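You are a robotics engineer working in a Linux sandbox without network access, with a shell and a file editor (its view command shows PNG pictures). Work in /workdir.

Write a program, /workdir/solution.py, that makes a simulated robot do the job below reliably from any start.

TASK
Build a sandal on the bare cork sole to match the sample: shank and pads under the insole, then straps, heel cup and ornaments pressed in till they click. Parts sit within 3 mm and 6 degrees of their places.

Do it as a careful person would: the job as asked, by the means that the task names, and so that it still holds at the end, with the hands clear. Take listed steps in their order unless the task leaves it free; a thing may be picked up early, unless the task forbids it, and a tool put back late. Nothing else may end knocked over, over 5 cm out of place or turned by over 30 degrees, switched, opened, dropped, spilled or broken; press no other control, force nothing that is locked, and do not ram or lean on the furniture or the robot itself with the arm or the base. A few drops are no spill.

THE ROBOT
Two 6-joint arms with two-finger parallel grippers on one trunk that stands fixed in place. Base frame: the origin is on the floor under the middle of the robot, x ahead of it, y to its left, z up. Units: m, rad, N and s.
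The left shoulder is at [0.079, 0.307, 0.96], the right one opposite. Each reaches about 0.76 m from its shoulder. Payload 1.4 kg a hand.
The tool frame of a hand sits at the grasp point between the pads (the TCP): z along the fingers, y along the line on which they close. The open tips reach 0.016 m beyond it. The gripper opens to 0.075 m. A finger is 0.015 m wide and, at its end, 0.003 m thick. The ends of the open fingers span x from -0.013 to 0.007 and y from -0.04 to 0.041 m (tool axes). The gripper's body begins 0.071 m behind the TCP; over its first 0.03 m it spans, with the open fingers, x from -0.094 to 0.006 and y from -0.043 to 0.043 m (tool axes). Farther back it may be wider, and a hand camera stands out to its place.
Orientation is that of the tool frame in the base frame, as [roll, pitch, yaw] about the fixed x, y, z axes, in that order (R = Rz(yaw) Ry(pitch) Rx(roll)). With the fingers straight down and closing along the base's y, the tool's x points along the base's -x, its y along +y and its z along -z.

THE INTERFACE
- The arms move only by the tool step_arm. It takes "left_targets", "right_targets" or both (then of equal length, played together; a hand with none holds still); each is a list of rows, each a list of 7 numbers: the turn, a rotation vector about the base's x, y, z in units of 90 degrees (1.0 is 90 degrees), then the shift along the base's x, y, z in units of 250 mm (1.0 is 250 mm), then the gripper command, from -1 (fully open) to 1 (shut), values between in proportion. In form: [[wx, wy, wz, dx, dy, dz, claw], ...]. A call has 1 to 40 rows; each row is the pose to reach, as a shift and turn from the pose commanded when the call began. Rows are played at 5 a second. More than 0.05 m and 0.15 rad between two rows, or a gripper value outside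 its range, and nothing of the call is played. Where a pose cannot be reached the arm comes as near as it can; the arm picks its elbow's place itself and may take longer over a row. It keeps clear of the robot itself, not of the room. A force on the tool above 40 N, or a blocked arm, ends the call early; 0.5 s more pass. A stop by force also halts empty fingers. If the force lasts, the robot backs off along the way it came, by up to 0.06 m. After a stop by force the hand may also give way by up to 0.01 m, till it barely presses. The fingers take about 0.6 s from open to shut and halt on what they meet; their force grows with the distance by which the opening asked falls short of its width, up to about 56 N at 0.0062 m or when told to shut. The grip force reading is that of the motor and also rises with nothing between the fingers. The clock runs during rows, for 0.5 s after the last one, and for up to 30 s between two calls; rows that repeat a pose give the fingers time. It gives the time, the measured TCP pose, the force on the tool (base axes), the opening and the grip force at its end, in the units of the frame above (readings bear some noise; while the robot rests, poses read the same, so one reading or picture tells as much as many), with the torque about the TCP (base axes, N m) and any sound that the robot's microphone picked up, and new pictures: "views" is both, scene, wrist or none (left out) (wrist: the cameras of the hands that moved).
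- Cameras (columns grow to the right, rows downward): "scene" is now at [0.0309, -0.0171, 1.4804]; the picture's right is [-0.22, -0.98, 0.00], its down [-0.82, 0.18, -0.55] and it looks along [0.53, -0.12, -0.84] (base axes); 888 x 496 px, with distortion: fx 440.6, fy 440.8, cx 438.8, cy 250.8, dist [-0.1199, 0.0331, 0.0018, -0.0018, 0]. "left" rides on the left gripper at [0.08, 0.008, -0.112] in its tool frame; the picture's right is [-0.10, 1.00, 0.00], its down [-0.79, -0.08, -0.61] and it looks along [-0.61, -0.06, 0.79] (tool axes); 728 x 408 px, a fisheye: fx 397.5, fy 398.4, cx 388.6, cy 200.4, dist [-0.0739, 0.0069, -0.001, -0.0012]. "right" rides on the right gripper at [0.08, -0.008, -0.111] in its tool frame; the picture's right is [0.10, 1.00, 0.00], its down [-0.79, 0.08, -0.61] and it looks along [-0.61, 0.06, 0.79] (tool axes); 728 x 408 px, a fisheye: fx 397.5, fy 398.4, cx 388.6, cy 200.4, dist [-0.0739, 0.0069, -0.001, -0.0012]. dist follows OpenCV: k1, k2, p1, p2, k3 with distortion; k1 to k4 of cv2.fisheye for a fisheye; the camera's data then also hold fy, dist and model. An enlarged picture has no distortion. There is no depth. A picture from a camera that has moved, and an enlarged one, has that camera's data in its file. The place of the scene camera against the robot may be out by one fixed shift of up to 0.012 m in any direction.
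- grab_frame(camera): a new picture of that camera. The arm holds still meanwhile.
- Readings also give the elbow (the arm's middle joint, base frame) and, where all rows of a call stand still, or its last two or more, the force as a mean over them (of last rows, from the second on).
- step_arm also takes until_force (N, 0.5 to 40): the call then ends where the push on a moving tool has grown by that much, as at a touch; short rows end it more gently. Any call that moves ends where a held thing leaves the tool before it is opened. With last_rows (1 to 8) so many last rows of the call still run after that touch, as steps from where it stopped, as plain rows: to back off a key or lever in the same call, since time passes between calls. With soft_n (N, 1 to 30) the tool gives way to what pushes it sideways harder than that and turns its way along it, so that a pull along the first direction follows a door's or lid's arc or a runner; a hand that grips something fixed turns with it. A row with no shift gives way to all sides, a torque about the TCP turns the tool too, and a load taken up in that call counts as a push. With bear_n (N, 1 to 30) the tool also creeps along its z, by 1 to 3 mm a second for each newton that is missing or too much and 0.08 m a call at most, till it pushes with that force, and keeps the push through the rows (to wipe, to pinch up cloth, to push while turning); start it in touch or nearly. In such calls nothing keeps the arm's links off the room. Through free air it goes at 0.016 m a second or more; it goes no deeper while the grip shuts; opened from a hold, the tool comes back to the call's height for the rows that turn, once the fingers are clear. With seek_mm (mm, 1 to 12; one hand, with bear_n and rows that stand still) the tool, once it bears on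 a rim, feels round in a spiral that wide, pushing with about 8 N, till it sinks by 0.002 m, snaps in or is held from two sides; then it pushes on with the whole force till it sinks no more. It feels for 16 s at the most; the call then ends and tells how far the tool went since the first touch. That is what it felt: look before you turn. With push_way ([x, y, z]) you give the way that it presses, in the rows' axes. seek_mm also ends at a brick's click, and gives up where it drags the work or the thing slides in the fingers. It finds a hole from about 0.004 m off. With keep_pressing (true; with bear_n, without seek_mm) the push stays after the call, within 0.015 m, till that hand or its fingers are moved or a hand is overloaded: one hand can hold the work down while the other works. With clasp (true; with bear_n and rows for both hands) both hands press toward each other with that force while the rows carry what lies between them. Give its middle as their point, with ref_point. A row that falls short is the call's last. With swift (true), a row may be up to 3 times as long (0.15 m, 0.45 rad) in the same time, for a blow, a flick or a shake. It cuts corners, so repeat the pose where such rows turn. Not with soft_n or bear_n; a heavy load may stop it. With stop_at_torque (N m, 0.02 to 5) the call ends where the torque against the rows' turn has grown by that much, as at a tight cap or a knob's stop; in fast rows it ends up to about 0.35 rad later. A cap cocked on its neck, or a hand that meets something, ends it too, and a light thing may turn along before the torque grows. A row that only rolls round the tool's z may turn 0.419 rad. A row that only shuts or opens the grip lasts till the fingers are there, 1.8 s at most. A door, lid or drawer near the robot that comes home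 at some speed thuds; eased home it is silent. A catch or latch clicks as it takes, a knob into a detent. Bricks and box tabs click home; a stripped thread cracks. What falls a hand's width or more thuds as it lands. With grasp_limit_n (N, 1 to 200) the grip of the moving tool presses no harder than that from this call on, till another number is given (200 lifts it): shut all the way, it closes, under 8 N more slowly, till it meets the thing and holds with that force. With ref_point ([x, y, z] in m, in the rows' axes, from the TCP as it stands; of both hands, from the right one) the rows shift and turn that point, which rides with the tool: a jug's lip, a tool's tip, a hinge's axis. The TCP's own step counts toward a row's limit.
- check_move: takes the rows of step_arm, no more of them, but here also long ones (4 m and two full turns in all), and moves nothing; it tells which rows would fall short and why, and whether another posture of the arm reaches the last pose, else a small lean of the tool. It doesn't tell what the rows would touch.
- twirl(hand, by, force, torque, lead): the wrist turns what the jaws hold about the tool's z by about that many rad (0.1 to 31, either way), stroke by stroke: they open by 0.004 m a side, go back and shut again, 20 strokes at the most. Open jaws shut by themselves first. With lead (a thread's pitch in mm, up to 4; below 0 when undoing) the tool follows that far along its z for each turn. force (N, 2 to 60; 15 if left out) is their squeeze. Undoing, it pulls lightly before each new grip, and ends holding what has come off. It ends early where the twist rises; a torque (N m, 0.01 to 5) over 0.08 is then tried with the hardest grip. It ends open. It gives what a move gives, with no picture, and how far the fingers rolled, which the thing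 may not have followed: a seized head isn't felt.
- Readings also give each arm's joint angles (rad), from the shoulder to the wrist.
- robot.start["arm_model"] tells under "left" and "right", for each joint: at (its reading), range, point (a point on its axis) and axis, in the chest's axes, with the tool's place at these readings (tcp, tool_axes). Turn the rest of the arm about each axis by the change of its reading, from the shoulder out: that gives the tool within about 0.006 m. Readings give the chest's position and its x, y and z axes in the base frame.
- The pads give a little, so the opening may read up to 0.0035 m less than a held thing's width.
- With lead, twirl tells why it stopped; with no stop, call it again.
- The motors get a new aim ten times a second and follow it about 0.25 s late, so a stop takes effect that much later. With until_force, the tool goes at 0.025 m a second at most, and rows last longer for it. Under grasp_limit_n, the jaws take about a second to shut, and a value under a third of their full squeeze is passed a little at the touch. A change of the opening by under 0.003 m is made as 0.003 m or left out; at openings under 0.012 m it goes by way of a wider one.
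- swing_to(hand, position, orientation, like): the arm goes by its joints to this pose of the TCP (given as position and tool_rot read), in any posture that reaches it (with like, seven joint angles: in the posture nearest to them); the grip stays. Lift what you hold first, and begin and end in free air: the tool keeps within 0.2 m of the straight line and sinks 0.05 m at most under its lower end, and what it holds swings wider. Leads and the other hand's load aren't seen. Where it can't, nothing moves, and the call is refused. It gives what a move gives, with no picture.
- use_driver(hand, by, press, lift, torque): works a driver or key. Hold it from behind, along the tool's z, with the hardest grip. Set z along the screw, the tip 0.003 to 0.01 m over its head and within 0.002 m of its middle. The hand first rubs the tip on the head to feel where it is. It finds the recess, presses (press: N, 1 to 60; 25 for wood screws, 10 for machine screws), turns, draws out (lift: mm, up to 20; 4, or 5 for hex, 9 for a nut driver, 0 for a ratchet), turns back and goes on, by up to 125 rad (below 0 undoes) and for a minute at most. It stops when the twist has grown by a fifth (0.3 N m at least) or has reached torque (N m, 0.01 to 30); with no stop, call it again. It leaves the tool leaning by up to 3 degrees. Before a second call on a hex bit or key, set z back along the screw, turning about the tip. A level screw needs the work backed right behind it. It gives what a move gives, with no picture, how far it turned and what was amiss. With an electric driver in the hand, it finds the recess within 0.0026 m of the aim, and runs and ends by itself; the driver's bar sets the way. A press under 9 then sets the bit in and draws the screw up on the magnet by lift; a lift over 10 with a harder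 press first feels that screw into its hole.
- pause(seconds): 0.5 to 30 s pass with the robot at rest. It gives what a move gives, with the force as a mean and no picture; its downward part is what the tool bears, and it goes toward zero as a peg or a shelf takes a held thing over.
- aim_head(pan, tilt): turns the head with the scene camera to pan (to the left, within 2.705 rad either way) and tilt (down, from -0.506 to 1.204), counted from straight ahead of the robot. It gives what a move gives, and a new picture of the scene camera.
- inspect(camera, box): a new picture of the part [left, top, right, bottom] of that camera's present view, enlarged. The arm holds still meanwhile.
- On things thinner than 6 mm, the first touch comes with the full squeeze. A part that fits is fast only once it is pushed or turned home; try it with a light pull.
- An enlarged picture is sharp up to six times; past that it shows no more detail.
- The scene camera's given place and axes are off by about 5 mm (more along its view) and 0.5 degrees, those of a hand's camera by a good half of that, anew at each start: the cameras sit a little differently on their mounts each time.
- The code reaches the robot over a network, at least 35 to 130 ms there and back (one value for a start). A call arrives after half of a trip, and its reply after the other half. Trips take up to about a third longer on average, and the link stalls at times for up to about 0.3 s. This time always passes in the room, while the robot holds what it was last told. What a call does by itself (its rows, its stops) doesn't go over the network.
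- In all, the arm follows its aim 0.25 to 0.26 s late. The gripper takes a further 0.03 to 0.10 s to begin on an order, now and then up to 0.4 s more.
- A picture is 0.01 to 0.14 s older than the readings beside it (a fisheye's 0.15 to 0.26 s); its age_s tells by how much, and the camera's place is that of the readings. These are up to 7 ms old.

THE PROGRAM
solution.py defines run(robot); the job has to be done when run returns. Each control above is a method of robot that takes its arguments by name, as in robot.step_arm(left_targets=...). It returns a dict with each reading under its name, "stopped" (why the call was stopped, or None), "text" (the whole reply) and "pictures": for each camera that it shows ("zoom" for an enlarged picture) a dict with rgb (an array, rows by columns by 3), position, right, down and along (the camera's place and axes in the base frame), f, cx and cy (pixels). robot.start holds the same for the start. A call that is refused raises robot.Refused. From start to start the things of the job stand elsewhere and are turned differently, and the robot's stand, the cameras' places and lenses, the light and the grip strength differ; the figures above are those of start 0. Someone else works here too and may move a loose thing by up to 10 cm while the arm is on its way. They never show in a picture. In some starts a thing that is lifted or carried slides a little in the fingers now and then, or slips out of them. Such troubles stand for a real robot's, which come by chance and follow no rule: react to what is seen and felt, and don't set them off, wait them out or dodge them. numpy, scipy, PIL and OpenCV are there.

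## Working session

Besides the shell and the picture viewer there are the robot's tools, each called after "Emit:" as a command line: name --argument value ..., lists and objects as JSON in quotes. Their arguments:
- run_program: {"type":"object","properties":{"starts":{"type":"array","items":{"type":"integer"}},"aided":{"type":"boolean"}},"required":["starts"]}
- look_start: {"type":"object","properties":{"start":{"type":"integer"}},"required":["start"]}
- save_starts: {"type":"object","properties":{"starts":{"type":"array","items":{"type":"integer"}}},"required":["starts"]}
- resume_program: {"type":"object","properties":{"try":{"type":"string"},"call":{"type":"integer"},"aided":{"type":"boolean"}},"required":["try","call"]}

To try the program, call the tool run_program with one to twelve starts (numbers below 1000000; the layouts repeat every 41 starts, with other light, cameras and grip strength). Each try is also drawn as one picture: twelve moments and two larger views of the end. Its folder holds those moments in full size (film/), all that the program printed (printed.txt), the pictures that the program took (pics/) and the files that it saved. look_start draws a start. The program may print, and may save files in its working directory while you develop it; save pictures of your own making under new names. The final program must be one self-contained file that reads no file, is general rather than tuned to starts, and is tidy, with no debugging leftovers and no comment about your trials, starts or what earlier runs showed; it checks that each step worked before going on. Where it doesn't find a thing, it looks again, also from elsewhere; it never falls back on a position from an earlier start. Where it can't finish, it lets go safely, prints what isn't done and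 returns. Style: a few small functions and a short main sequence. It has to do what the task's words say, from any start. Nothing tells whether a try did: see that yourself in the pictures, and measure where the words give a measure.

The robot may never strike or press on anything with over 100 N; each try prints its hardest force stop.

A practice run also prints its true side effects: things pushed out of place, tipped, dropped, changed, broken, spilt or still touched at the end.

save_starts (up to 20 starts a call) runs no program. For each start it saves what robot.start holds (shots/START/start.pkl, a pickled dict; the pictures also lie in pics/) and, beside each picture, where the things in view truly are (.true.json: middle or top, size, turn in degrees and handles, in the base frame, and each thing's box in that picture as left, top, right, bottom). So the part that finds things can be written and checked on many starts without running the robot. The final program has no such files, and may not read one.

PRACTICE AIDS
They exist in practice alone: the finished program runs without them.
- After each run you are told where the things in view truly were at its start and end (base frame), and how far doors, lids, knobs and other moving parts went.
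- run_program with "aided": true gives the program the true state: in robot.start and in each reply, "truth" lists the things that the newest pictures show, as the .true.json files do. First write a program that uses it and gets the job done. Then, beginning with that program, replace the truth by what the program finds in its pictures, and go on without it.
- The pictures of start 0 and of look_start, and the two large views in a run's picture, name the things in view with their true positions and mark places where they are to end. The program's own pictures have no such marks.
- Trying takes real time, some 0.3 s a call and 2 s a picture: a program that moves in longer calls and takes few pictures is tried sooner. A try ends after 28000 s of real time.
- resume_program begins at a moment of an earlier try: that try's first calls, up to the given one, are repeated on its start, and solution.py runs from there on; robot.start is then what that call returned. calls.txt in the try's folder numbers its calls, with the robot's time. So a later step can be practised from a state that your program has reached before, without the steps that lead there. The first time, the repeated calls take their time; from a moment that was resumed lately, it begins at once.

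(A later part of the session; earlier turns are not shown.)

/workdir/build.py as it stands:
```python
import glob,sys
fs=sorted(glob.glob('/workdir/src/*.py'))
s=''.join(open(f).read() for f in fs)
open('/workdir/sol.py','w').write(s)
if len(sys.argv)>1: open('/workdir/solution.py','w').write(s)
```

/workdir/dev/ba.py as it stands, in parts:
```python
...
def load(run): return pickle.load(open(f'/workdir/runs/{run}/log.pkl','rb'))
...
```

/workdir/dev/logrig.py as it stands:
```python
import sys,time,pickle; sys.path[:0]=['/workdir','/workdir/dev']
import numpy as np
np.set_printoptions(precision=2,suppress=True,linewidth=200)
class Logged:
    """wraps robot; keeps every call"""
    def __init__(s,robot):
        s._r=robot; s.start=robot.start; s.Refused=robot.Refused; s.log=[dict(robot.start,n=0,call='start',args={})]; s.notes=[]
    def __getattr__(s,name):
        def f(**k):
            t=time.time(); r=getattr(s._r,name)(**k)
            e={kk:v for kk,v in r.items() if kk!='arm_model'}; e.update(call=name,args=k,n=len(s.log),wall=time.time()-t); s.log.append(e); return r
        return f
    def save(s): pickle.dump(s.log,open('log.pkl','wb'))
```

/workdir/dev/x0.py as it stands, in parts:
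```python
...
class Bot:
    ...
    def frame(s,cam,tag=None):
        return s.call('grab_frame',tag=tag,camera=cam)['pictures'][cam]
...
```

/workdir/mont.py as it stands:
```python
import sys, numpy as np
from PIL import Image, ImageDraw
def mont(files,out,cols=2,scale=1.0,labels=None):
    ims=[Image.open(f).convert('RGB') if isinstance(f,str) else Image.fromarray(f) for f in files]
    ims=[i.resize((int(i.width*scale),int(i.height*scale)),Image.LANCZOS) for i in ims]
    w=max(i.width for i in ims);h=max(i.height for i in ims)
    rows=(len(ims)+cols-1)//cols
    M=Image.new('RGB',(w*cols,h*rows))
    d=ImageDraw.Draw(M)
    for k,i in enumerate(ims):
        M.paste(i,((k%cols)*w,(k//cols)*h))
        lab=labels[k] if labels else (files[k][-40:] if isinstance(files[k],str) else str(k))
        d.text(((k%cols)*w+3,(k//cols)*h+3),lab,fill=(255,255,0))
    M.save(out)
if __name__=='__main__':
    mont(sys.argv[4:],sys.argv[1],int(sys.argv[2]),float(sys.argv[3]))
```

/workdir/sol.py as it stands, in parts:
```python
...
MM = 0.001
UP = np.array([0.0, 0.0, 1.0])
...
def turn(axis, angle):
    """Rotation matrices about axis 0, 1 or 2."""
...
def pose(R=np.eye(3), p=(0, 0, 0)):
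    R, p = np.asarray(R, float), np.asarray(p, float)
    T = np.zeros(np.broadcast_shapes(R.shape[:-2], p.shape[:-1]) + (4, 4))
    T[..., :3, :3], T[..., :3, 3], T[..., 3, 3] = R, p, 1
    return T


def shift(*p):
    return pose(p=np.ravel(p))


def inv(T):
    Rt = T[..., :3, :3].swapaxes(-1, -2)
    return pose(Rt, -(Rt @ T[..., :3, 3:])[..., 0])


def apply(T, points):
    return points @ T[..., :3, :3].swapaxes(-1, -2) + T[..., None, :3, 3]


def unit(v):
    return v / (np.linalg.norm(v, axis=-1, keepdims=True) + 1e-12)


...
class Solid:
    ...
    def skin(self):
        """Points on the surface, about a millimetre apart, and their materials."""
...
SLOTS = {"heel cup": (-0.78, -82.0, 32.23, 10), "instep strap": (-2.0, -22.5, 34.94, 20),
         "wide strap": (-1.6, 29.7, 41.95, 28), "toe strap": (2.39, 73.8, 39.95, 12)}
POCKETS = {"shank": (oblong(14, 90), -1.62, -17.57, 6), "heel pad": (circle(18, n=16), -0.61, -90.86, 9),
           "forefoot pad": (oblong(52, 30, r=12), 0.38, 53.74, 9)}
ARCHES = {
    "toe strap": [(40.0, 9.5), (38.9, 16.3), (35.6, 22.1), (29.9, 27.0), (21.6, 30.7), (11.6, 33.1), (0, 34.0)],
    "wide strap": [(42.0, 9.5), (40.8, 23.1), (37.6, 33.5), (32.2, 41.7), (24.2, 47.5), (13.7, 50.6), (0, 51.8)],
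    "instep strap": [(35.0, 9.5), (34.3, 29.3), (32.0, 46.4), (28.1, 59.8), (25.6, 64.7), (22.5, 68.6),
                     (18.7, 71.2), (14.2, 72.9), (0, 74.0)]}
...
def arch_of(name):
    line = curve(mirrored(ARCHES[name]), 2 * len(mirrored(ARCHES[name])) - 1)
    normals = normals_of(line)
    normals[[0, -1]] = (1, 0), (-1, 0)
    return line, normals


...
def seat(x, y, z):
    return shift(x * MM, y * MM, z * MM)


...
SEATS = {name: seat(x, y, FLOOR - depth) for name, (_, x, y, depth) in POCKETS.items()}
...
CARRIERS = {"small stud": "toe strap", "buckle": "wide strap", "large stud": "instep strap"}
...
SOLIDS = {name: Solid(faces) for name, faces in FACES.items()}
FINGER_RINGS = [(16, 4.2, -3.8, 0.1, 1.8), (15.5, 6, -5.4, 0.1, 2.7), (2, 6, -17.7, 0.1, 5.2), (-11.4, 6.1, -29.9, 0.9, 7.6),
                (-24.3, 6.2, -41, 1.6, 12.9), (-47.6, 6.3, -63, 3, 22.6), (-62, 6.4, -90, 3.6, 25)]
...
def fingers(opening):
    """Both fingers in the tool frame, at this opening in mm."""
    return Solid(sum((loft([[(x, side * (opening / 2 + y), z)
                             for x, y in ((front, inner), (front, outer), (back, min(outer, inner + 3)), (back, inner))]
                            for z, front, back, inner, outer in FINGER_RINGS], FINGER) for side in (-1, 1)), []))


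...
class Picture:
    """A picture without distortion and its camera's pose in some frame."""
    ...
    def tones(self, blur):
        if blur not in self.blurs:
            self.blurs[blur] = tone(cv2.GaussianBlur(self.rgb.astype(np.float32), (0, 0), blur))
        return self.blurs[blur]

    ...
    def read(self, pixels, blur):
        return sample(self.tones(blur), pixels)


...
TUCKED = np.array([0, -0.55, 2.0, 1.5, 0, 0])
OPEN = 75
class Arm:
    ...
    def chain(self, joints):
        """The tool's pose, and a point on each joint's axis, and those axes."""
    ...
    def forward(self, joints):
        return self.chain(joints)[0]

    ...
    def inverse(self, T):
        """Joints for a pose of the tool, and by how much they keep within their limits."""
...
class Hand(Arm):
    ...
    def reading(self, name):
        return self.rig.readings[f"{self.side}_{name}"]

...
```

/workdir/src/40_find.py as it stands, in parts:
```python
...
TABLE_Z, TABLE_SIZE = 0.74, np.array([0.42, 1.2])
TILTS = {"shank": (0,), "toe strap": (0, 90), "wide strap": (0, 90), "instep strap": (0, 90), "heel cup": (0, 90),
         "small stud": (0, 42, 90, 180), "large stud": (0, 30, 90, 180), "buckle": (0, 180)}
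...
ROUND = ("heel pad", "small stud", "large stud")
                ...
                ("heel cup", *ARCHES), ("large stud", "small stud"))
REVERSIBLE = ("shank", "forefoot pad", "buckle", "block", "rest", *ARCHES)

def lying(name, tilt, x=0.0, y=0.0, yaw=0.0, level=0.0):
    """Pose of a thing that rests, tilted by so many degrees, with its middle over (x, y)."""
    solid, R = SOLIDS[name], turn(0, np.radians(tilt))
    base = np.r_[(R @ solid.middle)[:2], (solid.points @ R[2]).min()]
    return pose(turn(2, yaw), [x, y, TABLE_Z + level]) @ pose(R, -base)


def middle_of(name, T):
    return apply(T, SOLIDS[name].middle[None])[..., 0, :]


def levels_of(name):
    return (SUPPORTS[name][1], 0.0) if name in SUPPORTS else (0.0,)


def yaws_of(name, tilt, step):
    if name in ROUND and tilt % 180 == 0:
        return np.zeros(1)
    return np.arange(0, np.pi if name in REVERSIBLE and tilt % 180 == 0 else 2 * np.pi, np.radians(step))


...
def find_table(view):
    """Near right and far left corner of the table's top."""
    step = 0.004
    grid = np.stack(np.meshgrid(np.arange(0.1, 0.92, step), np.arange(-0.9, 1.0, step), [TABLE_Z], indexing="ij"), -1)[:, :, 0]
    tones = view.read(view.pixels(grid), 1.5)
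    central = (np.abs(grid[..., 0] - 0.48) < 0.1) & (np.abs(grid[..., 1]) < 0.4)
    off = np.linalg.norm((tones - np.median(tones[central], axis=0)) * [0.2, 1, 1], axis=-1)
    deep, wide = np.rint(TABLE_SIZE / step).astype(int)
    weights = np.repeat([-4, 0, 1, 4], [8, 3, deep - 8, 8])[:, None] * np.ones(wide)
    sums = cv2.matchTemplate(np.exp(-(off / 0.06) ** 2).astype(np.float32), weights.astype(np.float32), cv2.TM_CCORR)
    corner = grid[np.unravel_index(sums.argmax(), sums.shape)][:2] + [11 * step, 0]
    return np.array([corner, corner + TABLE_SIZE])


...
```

```bash
cd /workdir; head -7 runs/012_start1/printed.txt; tail -25 runs/012_start1/printed.txt; cd dev; python3 - <<'EOF'
from ba import *
L=load('012_start1')
for e in L[:12]: print(e['n'],e['call'],e.get('stopped'),round(e.get('wall',0),2),e['time_s'],e['text'][-200:] if e['call']=='swing_to' else '')
p=[e for e in L if e['call']=='aim_head'][0]['pictures']['scene']
mont([p['rgb']],'/workdir/v/m.png',1,1)
EOF
```

```text
[0.17 0.35 1.03] True [-3.34 -9.32 -2.84 -2.23  4.6  -4.83]
[ 0.15 -0.38  1.03] True [ 3.49  3.77 -8.32 -4.84 -6.01  2.04]
arrive [ 1.5  -0.5   0.6   3.56 -7.02 -8.58]
down 0 [-1.9   0.3   0.6  -1.59  9.   -1.59] [ 2.91  7.26  3.7  -0.66 -5.06 -8.69] [-1.2, 0.2, 0.1]
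down 1 [ 0.7   0.1  -2.2   1.59 -2.    0.41] [-1.23 10.97  7.28 -7.58  5.96 -4.75] [-0.3, 0.3, 1.4]
down 2 [ 0.2  -0.2  -4.7   0.41 -2.    0.41] [ 0.99 11.26  4.74 -4.63 -5.74  2.37] [-1.8, 0.2, 1.1]
down 3 [-0.4  -0.2  -6.3   1.59  2.   -1.59] [ 2.31 10.55 -0.09 -6.57 -3.17  1.99] [-0.6, 1.0, 0.6]
push 10 True [ 0.1   0.4  -0.5   2.19 -0.   -1.17] [ -0.    39.33  19.43 -40.46   4.73  -1.12] [0.7, 0.1, 10.0] [0.01, -0.08, 0.0] cmd z 0.737
push 0 True [-0.    0.1   0.6   0.    0.   -1.19] [-0.13  1.48  0.28 -1.76  0.01 -1.31] [0.0, -0.2, 1.3] [0.01, 0.0, 0.02] cmd z 0.754
arrive [-0.9  -2.4   0.5  -6.66 -2.99 -6.24]
down 0 [-3.7   0.6  -1.4   3.17 13.    0.11] [  4.46  12.21 -10.16  -1.35   6.48   1.85] [-1.6, 0.7, 1.1]
down 1 [-2.4  -0.5  -2.9  -1.39 10.   -2.35] [  1.5   11.59  -4.36 -17.93  -0.97  -0.34] [-1.9, 0.5, 1.4]
down 2 [ 0.7  -0.4  -3.5   3.14 -4.01 -1.86] [ 3.95 12.99  2.08 -6.12  4.36 -0.97] [-0.2, 0.0, 1.5]
down 3 [ 0.8  -0.4  -5.2  -3.15 -4.   -1.32] [ 3.04 14.22  2.   -6.33 -4.78 -2.39] [0.1, -0.5, 0.7]
down 4 [-0.1   0.   -8.2   3.16  3.    0.13] [  0.7   10.41   4.85 -13.86   4.79  -0.79] [-0.1, 0.2, -0.1]
down 5 [ -0.5   -0.5  -10.2   -4.91   1.    -3.09] [ 0.77 12.36  5.29 -7.9  -1.5  -1.1 ] [0.4, -0.1, 0.9]
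down 6 [ -0.9   -1.2  -11.2   -1.4    3.    -1.35] [  1.41  16.05  -1.21 -16.19   8.71  -0.55] [-1.8, 0.7, 5.0]
down 7 [ -0.8   -0.1  -11.4   -1.4    3.    -1.35] [  3.51  22.97   3.76 -23.56   4.34   4.13] [-1.6, -1.2, 5.9]
down 8 [ -0.9   -0.8  -11.6   -1.4    1.    -1.17] [  1.38  30.38   3.9  -27.92   7.45  -0.07] [-3.3, -0.3, 10.4]
down 9 [ -0.9   -0.3  -11.8   -1.4    1.    -1.17] [  3.09  37.43   1.34 -35.34   4.18   3.  ] [-3.4, -0.4, 11.7]
down 10 [ -1.    -0.7  -12.1   -1.4    1.    -1.17] [  2.26  44.09   2.75 -42.56   5.62   1.29] [-5.4, 0.6, 14.2]
down 11 [ -1.    -0.7  -12.1   -1.4    1.    -1.17] [  4.07  51.81   4.47 -51.03   3.89   3.7 ] [-5.3, 0.6, 16.2]
push 3 True [-0.2  -0.1   0.7  -1.76  4.    0.05] [-0.84 14.09 11.56 13.4   1.    0.4 ] [-0.3, -0.1, 4.3] [-0.05, 0.04, 0.0] cmd z 0.751
push 6 True [-0.5  -0.2   0.4  -1.76  6.    0.05] [-0.53 25.14 20.28 34.44 -0.29  0.82] [0.3, 0.7, 5.6] [0.01, 0.03, 0.0] cmd z 0.744
push 10 True [-1.2  -0.3  -0.3  -3.52  7.   -1.9 ] [-1.19 40.1  28.36 67.82  0.76 -0.57] [-1.0, -0.3, 11.5] [0.02, -0.05, 0.0] cmd z 0.736
push 15 True [-2.5  -1.   -1.2  -1.74 12.   -4.13] [  2.01  58.21  41.47 102.74  -2.94  -0.2 ] [-0.6, -0.3, 15.4] [0.03, -0.01, -0.03] cmd z 0.727
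push 20 True [-4.5  -0.3  -2.3  -1.75 18.   -2.13] [  0.41  77.45  51.52 138.81  -4.72   0.55] [-0.4, 0.0, 18.9] [0.06, 0.0, 0.02] cmd z 0.72
push 25 True [-7.1  -0.5  -4.2  -1.74 28.   -2.12] [  1.5   93.57  63.3  172.28  -6.32   2.16] [1.2, 0.2, 22.3] [-0.02, -0.01, 0.02] cmd z 0.714
push 30 True [-9.3  -0.1  -7.   -1.74 38.   -2.11] [  0.42 105.35  76.04 209.21  -6.94   1.82] [2.6, -0.3, 24.0] [-0.01, -0.06, 0.04] cmd z 0.709
push 20 True [-5.6  -0.2  -3.1  -1.74 24.   -2.12] [  0.13  75.33  52.59 133.91  -3.88   0.66] [0.3, 0.1, 19.0] [0.0, 0.01, 0.02] cmd z 0.72
push 10 True [-1.3  -0.3  -0.3  -1.76  7.   -1.14] [-0.07 40.24 28.2  67.56 -1.66  0.26] [-0.7, 0.9, 10.4] [-0.03, -0.05, -0.04] cmd z 0.736
push 0 True [ 0.3   0.    1.3  -1.76  2.   -2.14] [-1.53  3.7   3.79 -9.1   3.51 -2.29] [-1.6, 0.0, 3.5] [-0.02, 0.0, 0.0] cmd z 0.758
0 start None 0 0.0 
1 swing_to None 0.25 0.8  1.248, 1.583, -0.677]
right_elbow: [0.0909, -0.3249, 1.2231]
chest position: [-0.0001, -0.0002, 0.9599]
chest axes: [[1.0, 0.0, 0.0], [0.0, 1.0, 0.0], [0.0, 0.0, 1.0]]
head pan, tilt: [-0.037, 1.066]
2 step_arm None 0.67 3.6 
3 swing_to None 0.19 4.3  1.248, 1.583, -0.677]
right_elbow: [0.0909, -0.3249, 1.2231]
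chest position: [-0.0001, -0.0002, 0.9599]
chest axes: [[1.0, 0.0, 0.0], [0.0, 1.0, 0.0], [0.0, 0.0, 1.0]]
head pan, tilt: [-0.037, 1.066]
4 step_arm None 0.61 6.9 
5 aim_head None 1.12 8.0 
6 step_arm None 1.02 11.8 
7 step_arm None 0.23 12.6 
8 step_arm None 0.22 13.4 
9 step_arm None 0.42 14.1 
10 step_arm None 0.18 14.9 
11 step_arm None 0.19 15.7 
```

View /workdir/v/m.png

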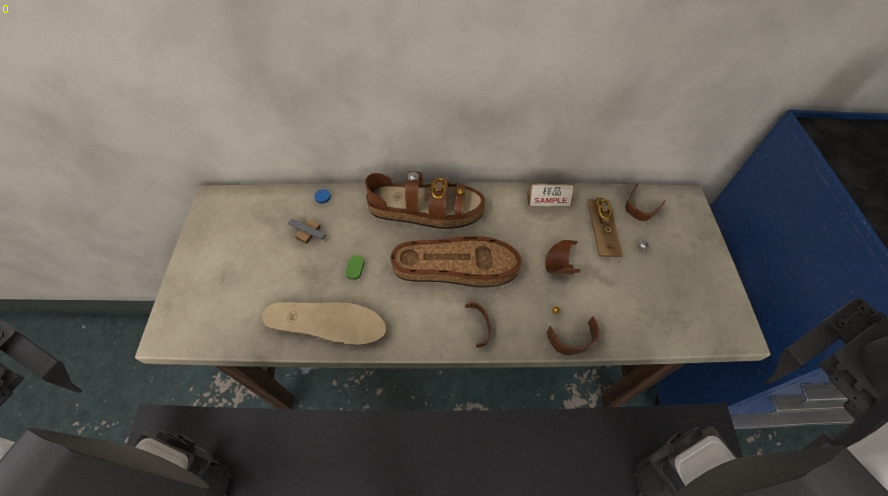

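```bash
cd /workdir; sed -n 8,25p runs/012_start1/printed.txt
```

```text
down 4 [ 1.4  -0.4  -7.8   0.59 -5.   -1.59] [ 3.07 12.13  6.64 -6.16 -4.73 -0.79] [-0.2, 0.0, 0.0]
down 5 [ 0.   -0.2  -9.6   0.59 -4.   -1.59] [ 2.82 15.98  2.45 -4.56 -4.82 -1.15] [0.4, -0.6, 0.8]
down 6 [  0.2    0.1  -11.1    0.59  -4.     0.59] [  1.72  16.78 -10.52  -2.03  -4.41  -0.08] [-2.1, 1.4, 0.1]
down 7 [  0.2   -1.   -14.1    0.41  -2.    -1.59] [ 3.1  12.25 -6.14 -6.8  -3.93  2.77] [-2.4, -0.3, 0.3]
down 8 [  1.7    0.   -15.2    0.59  -7.     0.59] [ 3.9  14.59  1.99 -5.53 -3.57  3.26] [-1.6, 0.4, 0.5]
down 9 [  1.8   -0.5  -15.4   -1.59  -9.     0.59] [ 0.38 20.31  3.73 -6.08 -4.28  2.13] [-0.7, 0.2, 2.8]
down 10 [  1.9   -0.2  -15.6    0.59  -7.     0.59] [  0.95  22.79   5.03 -16.73  -1.21   2.99] [-2.2, -0.8, 4.0]
down 11 [  2.    -0.7  -15.5   -1.59  -9.     0.59] [  1.38  29.31   9.63 -19.81  -4.29   3.41] [0.2, -0.2, 4.6]
push 3 True [ 0.1  0.4  0.4  0.   0.  -0. ] [ -1.06  13.14   6.11 -13.66   2.07  -1.03] [0.0, 0.1, 4.2] [0.02, -0.03, 0.01] cmd z 0.749
push 6 True [ 0.2  0.5  0.  -0.  -0.  -0. ] [ -1.35  24.2   12.06 -25.08   4.14  -1.31] [0.1, -0.3, 6.1] [0.03, 0.0, -0.01] cmd z 0.744
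push 10 True [ 0.1   0.3  -0.5   2.19  0.    0.02] [  0.12  39.3   19.47 -40.48   4.72   0.19] [-0.8, -0.7, 9.4] [0.0, -0.06, -0.03] cmd z 0.737
push 15 True [ 0.1   0.5  -1.3   2.19  0.    0.02] [ -0.39  57.89  28.38 -58.66   8.17  -0.28] [1.7, -0.2, 15.3] [0.01, -0.09, -0.01] cmd z 0.728
push 20 True [-0.2   0.4  -1.7   3.19  0.    0.03] [  0.41  78.07  36.33 -77.63  10.62   0.55] [-0.5, -0.3, 18.4] [0.05, -0.09, -0.02] cmd z 0.719
push 25 True [-0.2   0.5  -2.4   2.19  0.    0.02] [ -0.27  96.96  45.18 -95.89  15.05  -0.09] [-0.5, -0.3, 22.7] [0.04, -0.11, -0.06] cmd z 0.711
push 30 True [-1.1   0.8  -3.5   3.19  4.   -1.16] [  -0.38  114.12   54.4  -117.05   18.13   -1.35] [0.4, 0.2, 27.1] [0.03, -0.1, 0.0] cmd z 0.702
push 20 True [-0.2   0.1  -2.    2.19 -0.   -1.17] [  0.88  77.29  36.27 -76.63  11.61  -0.17] [-0.2, 0.4, 19.1] [0.05, -0.14, -0.01] cmd z 0.719
push 10 True [ 0.1   0.4  -0.5   2.19 -0.   -1.17] [ -0.    39.33  19.43 -40.46   4.73  -1.12] [0.7, 0.1, 10.0] [0.01, -0.08, 0.0] cmd z 0.737
push 0 True [-0.    0.1   0.6   0.    0.   -1.19] [-0.13  1.48  0.28 -1.76  0.01 -1.31] [0.0, -0.2, 1.3] [0.01, 0.0, 0.02] cmd z 0.754
```

```bash
cd /workdir; python3 - <<'EOF'
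s=open('src/40_find.py').read()
s=s.replace('''    corner = grid[np.unravel_index(sums.argmax(), sums.shape)][:2] + [11 * step, 0]
    return np.array([corner, corner + TABLE_SIZE])
''','''    row, column = np.unravel_index(sums.argmax(), sums.shape)
    light = np.median(tones[:, column:column + wide, 0], axis=1)
    near_far = np.clip(row + 11 + deep + np.arange(-4, 12), 0, len(light) - 1)
    shadow = near_far[(light - ndimage.median_filter(light, 7))[near_far].argmin()]
    corner = np.array([grid[shadow, 0, 0] - step - TABLE_SIZE[0], grid[0, column, 1]])
    return np.array([corner, corner + TABLE_SIZE])
''')
s=s.replace('''def levels_of(name):''','''def settled(name, T):
    """The resting pose that is nearest to T."""
    x, y, z = middle_of(name, T)
    tilt = np.degrees(np.arccos(np.clip(T[2, 2], -1, 1)))
    tilt = min(TILTS.get(name, (0,)), key=lambda t: abs(t - tilt))
    yaw = np.arctan2(T[1, 0], T[0, 0]) if tilt % 180 == 0 else np.arctan2(T[0, 2], -T[1, 2])
    return min((lying(name, tilt, x, y, yaw, level) for level in levels_of(name)), key=lambda P: abs(middle_of(name, P)[2] - z))


def twins_of(name):
    """Turns that leave a part looking the same."""
    count = 24 if name in ROUND else 2 if name in REVERSIBLE else 1
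    return pose(turn(2, np.arange(count) * 2 * np.pi / count))


def levels_of(name):''')
s=s.replace('''"buckle", "block", "rest", *ARCHES)''','''"buckle", *ARCHES)''')
open('src/40_find.py','w').write(s)
EOF
cat > src/60_plan.py <<'EOF'


# ---------------------------------------------------------------- planning

class Trouble(Exception):
    """A step did not go as planned."""


@functools.lru_cache(maxsize=80)
def hand_balls(opening):
    """Balls (x, y, z, radius) that stand for the gripper, in the tool frame."""
    depths = np.r_[16:-24:-4, -24:-63:-9.5]
    front, back, inner, outer = (np.interp(-depths, -np.array(FINGER_RINGS)[:, 0], v) for v in np.array(FINGER_RINGS).T[1:])
    edges = [(front, outer), (back, np.minimum(outer, inner + 3)), ((front + back) / 2, outer / 2 + 1)]
    balls = [np.c_[x, side * (opening / 2 + y), depths, (16 - depths) / 20] for x, y in edges for side in (-1, 1)]
    balls.append([(x, y, -75, 12) for x in (-88, -44, 0) for y in np.linspace(-1, 1, 5) * max(40, opening / 2 + 25)])
    balls.append([(85, 0, -115, 26), (45, 0, -115, 24), (-44, 0, -115, 38), (-44, 0, -155, 38)])
    return np.concatenate(balls) * MM


class Room:
    """Distances to the things on the table that rise above some level, and to what surrounds the table."""
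    CELL, LAYERS = 0.002, 80

    def __init__(self, table, things, level=TABLE_Z):
        self.table, self.corner = table, np.r_[table[0] - 0.04, TABLE_Z]
        heights = np.zeros(((TABLE_SIZE + 0.08) / self.CELL).astype(int))
        for solid, T in things:
            points = apply(T, solid.skin[0])
            points = points[points[:, 2] > level + 0.002] - self.corner
            cells = np.clip(np.rint(points[:, :2] / self.CELL).astype(int), 0, np.array(heights.shape) - 1)
            np.maximum.at(heights, tuple(cells.T), points[:, 2] / self.CELL)
        layers = [np.full(heights.shape, 0.06, np.float32)]
        for k in range(self.LAYERS):
            across = (cv2.distanceTransform((heights <= k).astype(np.uint8), cv2.DIST_L2, 3) - 0.5) * self.CELL
            layers.append(np.minimum(across, layers[-1] + 0.8 * self.CELL))
        self.field = np.stack(layers[1:], -1)

    def distance(self, points):
        x, y, z = np.moveaxis(points, -1, 0)
        cells = np.clip(np.rint((points - self.corner) / self.CELL).astype(int), 0, np.array(self.field.shape) - 1)
        things = self.field[tuple(np.moveaxis(cells, -1, 0))] + np.maximum(z - TABLE_Z - self.LAYERS * self.CELL, 0)
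        inside = np.minimum(y - self.table[0, 1], self.table[1, 1] - y)
        beside = np.minimum(np.max([inside + 0.06, z - 0.975, 0.13 - x], 0), np.max([inside + 0.12, z - 1.25, 0.23 - x], 0))
        return np.min([things, beside, self.table[1, 0] - x, np.maximum(x - 0.17, z - 0.91)], 0)

    def clearance(self, arm, joints, balls, floor=TABLE_Z):
        """Least distance of an arm from everything, and its least height over the floor."""
        T, points, axes = arm.chain(joints)
        links = np.stack([points[:, 2], points[:, 2:4].mean(1), points[:, 3], points[:, 4] + 0.04 * axes[:, 4],
                          points[:, 4] - 0.04 * axes[:, 4]], 1)
        centres = np.concatenate([apply(T, balls[:, :3]), links], 1).astype(np.float32)
        radii = np.r_[balls[:, 3], 0.055, 0.05, 0.05, 0.04, 0.04]
        return (self.distance(centres) - radii).min(1), (centres[..., 2] - radii).min(1) - floor


class Grasp:
    """A way to hold a part: the tool's pose in the part's frame, and the width between the fingers (mm)."""

    def __init__(self, name, centre, axis, lean, flip, spare, floor=None, wall=False, cost=0.0, final=True):
        self.cost, self.final = cost, final
        tip = np.array([0.3, 0, 13]) * MM
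        for _ in range(4 if wall else 1):
            y = unit(np.array(axis, float))
            z = Rotation.from_rotvec(y * np.radians(lean)).apply(unit(y * y[2] - UP))
            R = np.c_[np.cross(y, z) * flip, y * flip, z]
            self.T = pose(R, np.array(centre) * MM - R @ tip)
            if floor is not None:
                self.T[2, 3] += floor * MM - apply(self.T, fingers(0).points)[:, 2].min()
            held = self.between(name, 16 if wall else 60)
            if len(held) < 12:
                self.width = np.inf
                return
            if wall:
                normal = R @ np.linalg.svd(held - held.mean(0), full_matrices=False)[2][2]
                axis = normal * np.sign(normal @ y)
        low, high = held[:, 1].min(), held[:, 1].max()
        self.T = self.T @ shift(0, (low + high) / 2 * MM, 0)
        self.width = high - low if held[:, 2].min() > -50 and (high - low < 6 or not wall) else np.inf
        self.opening = round(min(OPEN, self.width + 2 * spare))

    def between(self, name, reach):
        """Points of the part (mm, tool frame) that lie in the fingers' way."""
        x, y, z = points = apply(inv(self.T), SOLIDS[name].skin[0]).T / MM
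        rings = np.array(FINGER_RINGS)
        back, outer = (np.interp(-z, -rings[:, 0], rings[:, k]) for k in (2, 4))
        return points.T[(z < 16) & (x < 6) & (x > back) & (np.abs(y) < reach / 2 + outer)]


@functools.cache
def grasps_of(name):
    X, Y, leans = (1, 0, 0), (0, 1, 0), range(-40, 41, 10)
    steep = [sign * lean for sign in (-1, 1) for lean in range(30, 61, 5)]
    if name in POCKETS:
        floor = {"shank": 2.5}.get(name, 4.5)
        ways = [((0, 0, 0), axis, lean, dict(spare=5, floor=floor, cost=cost)) for lean in leans
                for axis, cost in ([(Y, 0), (X, 1)] if name == "forefoot pad" else [(X, 0)])]
    elif name == "insole":
        ways = [((-2, -18, 0), (1, 0.03, 0), lean, dict(spare=6, floor=1)) for lean in leans]
    elif name == "buckle":
        ways = [((0, 0, 0), Y, lean, dict(spare=5, floor=3.5)) for lean in leans]
    elif name in CARRIERS:
        ways = [((0, 0, 0), X, lean, dict(spare=5, floor=6)) for lean in leans]
        ways += [((0, 0, 8), X, lean, dict(spare=5, final=False, cost=0.5)) for lean in range(-180, 180, 15)]
    elif name in ARCHES:
        (line, normals), edge = arch_of(name), SLOTS[name][3] / 2 + 3
        ways = [((0, 0, line[:, 1].max() - 5), Y, lean, dict(spare=4)) for lean in leans]
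        for z in (9, 14, 20, 28, 36):
            i = np.abs(line[:len(line) // 2, 1] - z).argmin()
            ways += [((line[i, 0], -np.sign(lean) * (edge - 7), z), (normals[i, 0], 0, normals[i, 1]), lean,
                      dict(spare=4, wall=True, final=False, cost=normals[i, 1] ** 2)) for lean in steep if z < 0.6 * line[:, 1].max()]
    else:
        ways = [((0, 30, 32), X, lean, dict(spare=5)) for lean in leans]
        ways += [((0, 37, z), X, lean, dict(spare=5, final=False)) for lean in steep for z in (18, 26) if lean < 0]
    grasps = [Grasp(name, *way[:3], flip, **way[3]) for way in ways for flip in (1, -1)]
    return [grasp for grasp in grasps if grasp.width < OPEN - 4]


def grasp_costs(arm, room, name, poses):
    """Cost of each grasp (rows) of a part at each of these poses (columns); infinite where it cannot be made."""
    floors = apply(poses, SOLIDS[name].points[::max(1, len(SOLIDS[name].points) // 150)])[..., 2].min(1)
    costs = np.full((len(grasps_of(name)), len(poses)), np.inf)
    for row, grasp in zip(costs, grasps_of(name)):
        can = np.flatnonzero(poses[:, 2, :3] @ grasp.T[:3, 2] < -0.5)
        tools = poses[can] @ grasp.T
        joints, play = arm.inverse(tools)
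        can, tools, joints, play = (v[play > 0.09] for v in (can, tools, joints, play))
        play = np.min([play, arm.inverse(tools @ shift(0, 0, -0.04))[1], arm.inverse(shift(0, 0, 0.03) @ tools)[1]], 0)
        can, tools, joints, play = (v[play > 0.07] for v in (can, tools, joints, play))
        if len(can):
            free, height = room.clearance(arm, joints, hand_balls(grasp.opening), floors[can])
            cost = grasp.cost + 4 * (1 + tools[:, 2, 2]) + 0.08 / play + 0.005 / np.maximum(free, 1e-4)
            row[can] = np.where((free > 0.002) & (height > 0.0005), cost + 0.001 / np.maximum(height, 1e-4), np.inf)
    return costs


def free_places(name, room):
    """Resting poses on free spots of the table, for a part to be put down and taken anew."""
    (x0, y0), (x1, y1) = room.table
    spots = np.array([(x, y, TABLE_Z) for x in np.arange(max(x0 + 0.06, 0.26), min(x1 - 0.07, 0.58), 0.01)
                      for y in np.arange(max(y0 + 0.12, -0.5), min(y1 - 0.12, 0.5), 0.01)])
    free = room.distance(spots) - SOLIDS[name].radius
    merit, chosen = np.where(free > 0.008, np.minimum(free, 0.04), 0), []
    while merit.max() > 0 and len(chosen) < 36:
        chosen.append(spots[merit.argmax()])
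        merit[np.linalg.norm(spots - chosen[-1], axis=1) < 0.055] = 0
    tilts = [tilt for tilt in TILTS.get(name, (0,)) if tilt < 180]
    return np.array([lying(name, tilt, x, y, yaw) for x, y, _ in chosen for tilt in tilts for yaw in yaws_of(name, tilt, 20)])


class Plan:
    """For every arm and grasp of a part: what the rest of its way to the seat costs, and where it goes next."""

    def __init__(self, arms, name, seat_pose, seat_room):
        self.arms, self.name, self.twins = arms, name, twins_of(name)
        seats = seat_pose @ self.twins
        costs = 2 * np.array([grasp_costs(arm, seat_room, name, seats) for arm in arms])
        costs[:, [not grasp.final for grasp in grasps_of(name)]] = np.inf
        self.ahead, self.goals, self.seated = costs.min(2), seats[costs.argmin(2)], np.isfinite(costs.min(2))

    def add_stops(self, room):
        places = free_places(self.name, room)
        if not len(places):
            return
        poses = (places[:, None] @ self.twins[::max(1, len(self.twins) // 12)]).reshape(-1, 4, 4)
        costs = np.array([grasp_costs(arm, room, self.name, poses) for arm in self.arms])
        place = np.arange(len(poses)) * len(places) // len(poses)
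        for _ in range(4):
            onward = (costs + self.ahead[..., None]).min((0, 1)).reshape(len(places), -1).min(1)
            total = costs + onward[place] + 6
            better = total.min(2) < self.ahead
            self.ahead[better], self.goals[better] = total.min(2)[better], poses[total.argmin(2)[better]]
            self.seated[better] = False

    def choose(self, T, room):
        """Cost, arm, grasp, the twin of T that it applies to, the next goal, and whether that is the seat."""
        poses = T @ self.twins
        tools = poses @ np.array([grasp.T for grasp in grasps_of(self.name)])[:, None]
        away = np.array([np.minimum(np.abs(arm.inverse(tools)[0] - arm.joints).max(-1), 0.6) for arm in self.arms])
        costs = np.array([grasp_costs(arm, room, self.name, poses) for arm in self.arms]) + self.ahead[..., None] + away
        a, g, k = np.unravel_index(costs.argmin(), costs.shape)
        return costs[a, g, k], self.arms[a], grasps_of(self.name)[g], poses[k], self.goals[a, g], self.seated[a, g]


def route(hand, goal, room, load=None):
    """Corners of a short, clear way to these joint positions. A load (points in the tool frame) stays over the table."""
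    def lifts(joints):
        raised = [hand.inverse(shift(0, 0, h) @ hand.forward(joints)) for h in (0.03, 0.06, 0.1, 0.15)]
        return [joints] + [u for u, play in raised if play > 0.06]

    def drawn_in(joints, part):
        return joints + part * (TUCKED - joints) * [0, 1, 1, 1, 1, 0]

    start, best = hand.joints, (np.inf, None)
    balls = hand_balls(round(hand.reading("width") / MM))
    balls = balls if load is None else np.r_[balls, np.c_[load, np.zeros(len(load))]]
    for a, b, part in itertools.product(lifts(start), lifts(goal), (0, 0.25, 0.55, 1)):
        corners = np.array([start, a, drawn_in(a, part), drawn_in(b, part), b, goal])
        run = np.r_[0, np.cumsum(np.abs(np.diff(corners, axis=0)) @ [0.4, 0.4, 0.3, 0.2, 0.2, 0.08])]
        if run[-1] < best[0]:
            at = np.linspace(0, run[-1], int(run[-1] / 0.015) + 2)
            path = np.stack([np.interp(at, run, joint) for joint in corners.T], 1)
            free = np.min(room.clearance(hand, path, balls), 0)
            cost = run[-1] + (np.maximum(0.025 - free, 0) ** 2).sum() * 1500 + 10 * (free < min(0.002, free[0], free[-1])).sum()
            if load is not None:
                under = hand.forward(path)[:, :2, 3]
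                cost += 2 * np.maximum(room.table[0] + 0.04 - under, 0).sum()
            best = min(best, (cost, [c for c, step in zip(corners[1:], np.diff(run)) if step > 1e-6] or [goal]), key=lambda b: b[0])
    if best[0] > 20:
        raise Trouble("there is no clear way")
    return best[1]


def viewpoints(hand, room, point, near, far, floor):
    """Joint positions at which the hand's camera has this point in view, above the fingers."""
    middle, spread = np.array([0, 0.4, 1.5, 0.7, 0, 0]), np.array([1.4, 0.8, 1.0, 0.75, 0.6, 1.8])
    joints = middle + spread * np.random.default_rng(0).uniform(-1, 1, (120000, 6))
    local = apply(inv(hand.forward(joints) @ hand.mount), np.array([point]))[:, 0]
    distance = np.linalg.norm(local, axis=1)
    joints = joints[(unit(local) @ unit(np.array([0, -0.25, 1])) > 0.99) & (distance > near) & (distance < far)]
    free, height = room.clearance(hand, joints, hand_balls(OPEN), floor)
    return joints[(free > 0.04) & (height > 0) & (hand.forward(joints)[:, 2, 2] < -0.6)]
EOF
python3 build.py; cd dev; cat > tg.py <<'EOF'
from tf import *
for r in range(10):
    d,T,tr=pickle.load(open(f'/workdir/v/top_{r}.pkl','rb')); print(r,find_table(Picture(d,T)).ravel(),tr.get('sample sign',{}).get('centre'))
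for n in SEATS:
    t=time.time(); G=grasps_of(n); print(n,len(G),round(time.time()-t,2),'final',sum(g.final for g in G))
    print('   ',[(round(g.width,1),int(np.degrees(np.arccos(-g.T[2,2]))),int(np.degrees(np.arcsin(abs(g.T[2,1])))),int((g.T@[0,0,.013,1])[2]*1e3)) for g in G[:: 1 if n in ARCHES else 4] if not g.final or n not in ARCHES][:40])
EOF
python3 tg.py 2>&1 | sed 's/np.float64//g'
```

```text
0 [ 0.384 -0.732  0.804  0.468] None
1 [ 0.272 -0.628  0.692  0.572] [0.64, -0.255, 0.765]
2 [ 0.268 -0.596  0.688  0.604] [0.64, -0.205, 0.765]
3 [ 0.268 -0.46   0.688  0.74 ] [0.64, -0.055, 0.765]
4 [ 0.28  -0.484  0.7    0.716] None
5 [ 0.276 -0.692  0.696  0.508] [0.64, -0.305, 0.765]
6 [ 0.276 -0.332  0.696  0.868] None
7 [ 0.244 -0.52   0.664  0.68 ] [0.64, -0.155, 0.765]
8 [ 0.18  -0.688  0.6    0.512] [0.54, -0.305, 0.765]
9 [ 0.316 -0.584  0.736  0.616] [0.69, -0.205, 0.765]
shank 18 0.01 final 18
    [((14.0), 40, 0, 8), ((14.0), 20, 0, 6), ((14.0), 0, 0, 5), ((14.0), 20, 0, 6), ((14.0), 40, 0, 7)]
heel pad 18 0.01 final 18
    [((36.0), 40, 0, 10), ((36.0), 20, 0, 8), ((36.0), 0, 0, 7), ((36.0), 20, 0, 8), ((36.0), 40, 0, 9)]
forefoot pad 36 0.01 final 36
    [((30.0), 40, 0, 10), ((30.0), 30, 0, 9), ((30.0), 20, 0, 8), ((30.0), 10, 0, 8), ((30.0), 0, 0, 7), ((30.8), 10, 0, 8), ((30.8), 20, 0, 8), ((30.9), 30, 0, 9), ((30.9), 40, 0, 9)]
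insole 18 0.04 final 18
    [((63.9), 40, 0, 6), ((63.9), 20, 0, 5), ((64.1), 0, 0, 3), ((63.9), 20, 0, 5), ((63.0), 40, 0, 6)]
toe strap 26 0.18 final 18
    [((5.4), 50, 10, 8), ((5.3), 55, 8, 8), ((4.6), 60, 6, 8), ((5.5), 50, 10, 8), ((5.1), 55, 8, 8), ((5.2), 60, 6, 8), ((5.6), 61, 18, 13), ((5.4), 61, 17, 13)]
wide strap 66 0.4 final 18
    [((5.0), 30, 6, 8), ((4.3), 35, 5, 8), ((4.2), 40, 4, 8), ((4.1), 45, 3, 8), ((3.8), 50, 2, 8), ((3.7), 55, 2, 8), ((3.7), 60, 2, 8), ((5.1), 30, 6, 8), ((4.4), 35, 4, 8), ((4.1), 40, 3, 8), ((4.1), 45, 3, 8), ((3.8), 50, 2, 8), ((3.7), 55, 1, 8), ((3.6), 60, 1, 8), ((5.9), 31, 10, 13), ((4.9), 35, 8, 13), ((4.6), 40, 7, 13), ((4.1), 45, 6, 13), ((4.0), 50, 5, 13), ((4.1), 55, 5, 13), ((4.0), 60, 4, 13), ((4.8), 35, 8, 13), ((4.5), 40, 7, 13), ((4.0), 45, 6, 13), ((3.9), 50, 5, 13), ((3.9), 55, 5, 13), ((3.9), 60, 4, 13), ((5.8), 37, 14, 19), ((5.0), 41, 13, 19), ((5.0), 46, 11, 19), ((4.3), 50, 10, 19), ((4.3), 55, 9, 19), ((4.2), 60, 9, 19), ((5.8), 37, 15, 19), ((5.0), 41, 12, 19), ((4.4), 46, 11, 19), ((4.3), 50, 10, 19), ((4.2), 55, 9, 19), ((4.2), 60, 9, 19), ((5.0), 49, 22, 27)]
instep strap 94 0.49 final 18
    [((3.8), 30, 1, 8), ((3.4), 35, 0, 8), ((3.4), 40, 0, 8), ((3.4), 45, 0, 8), ((3.4), 50, 0, 8), ((3.3), 55, 0, 8), ((5.0), 60, 3, 9), ((3.2), 60, 0, 8), ((3.6), 30, 1, 8), ((3.4), 35, 1, 8), ((3.3), 40, 1, 8), ((3.3), 45, 0, 8), ((3.3), 50, 0, 8), ((3.2), 55, 0, 8), ((3.2), 60, 0, 8), ((4.8), 60, 3, 9), ((3.7), 30, 2, 13), ((3.7), 35, 2, 13), ((3.4), 40, 1, 13), ((3.4), 45, 1, 13), ((3.4), 50, 1, 13), ((3.4), 55, 1, 13), ((5.6), 60, 5, 14), ((3.4), 60, 1, 13), ((3.6), 30, 2, 13), ((3.5), 35, 2, 13), ((3.5), 40, 1, 13), ((3.4), 45, 1, 13), ((3.3), 50, 1, 13), ((3.3), 55, 1, 13), ((3.3), 60, 1, 13), ((5.6), 60, 5, 14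), ((4.0), 30, 4, 19), ((3.9), 35, 3, 19), ((3.5), 40, 3, 19), ((3.5), 45, 2, 19), ((3.5), 50, 2, 19), ((3.5), 55, 2, 19), ((6.0), 60, 7, 20), ((3.3), 60, 1, 19)]
heel cup 46 0.04 final 18
    [((65.9), 40, 0, 32), ((65.7), 20, 0, 32), ((65.1), 0, 0, 32), ((65.3), 20, 0, 31), ((65.3), 40, 0, 31), ((67.1), 30, 0, 26), ((67.1), 35, 0, 26), ((67.1), 40, 0, 26), ((67.1), 45, 0, 26), ((67.1), 49, 0, 26), ((67.1), 54, 0, 26), ((67.1), 59, 0, 26)]
small stud 66 0.03 final 18
    [((14.0), 40, 0, 11), ((14.0), 20, 0, 10), ((14.0), 0, 0, 8), ((14.0), 20, 0, 10), ((14.0), 40, 0, 11), ((14.0), 164, 0, 8), ((14.0), 134, 0, 8), ((14.0), 104, 0, 8), ((14.0), 74, 0, 8), ((14.0), 45, 0, 8), ((14.0), 15, 0, 8), ((14.0), 15, 0, 7), ((14.0), 45, 0, 7), ((14.0), 74, 0, 7), ((14.0), 104, 0, 7), ((14.0), 134, 0, 7), ((14.0), 164, 0, 7)]
buckle 18 0.05 final 18
    [((27.8), 40, 0, 9), ((27.8), 20, 0, 7), ((28.4), 0, 0, 6), ((28.7), 20, 0, 7), ((28.8), 40, 0, 8)]
large stud 66 0.03 final 18
    [((22.0), 40, 0, 11), ((22.0), 20, 0, 10), ((22.0), 0, 0, 8), ((22.0), 20, 0, 10), ((22.0), 40, 0, 11), ((22.0), 164, 0, 8), ((22.0), 134, 0, 8), ((22.0), 104, 0, 8), ((22.0), 74, 0, 8), ((22.0), 45, 0, 8), ((22.0), 15, 0, 8), ((22.0), 15, 0, 7), ((22.0), 45, 0, 7), ((22.0), 74, 0, 7), ((22.0), 104, 0, 7), ((22.0), 134, 0, 7), ((22.0), 164, 0, 7)]
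```

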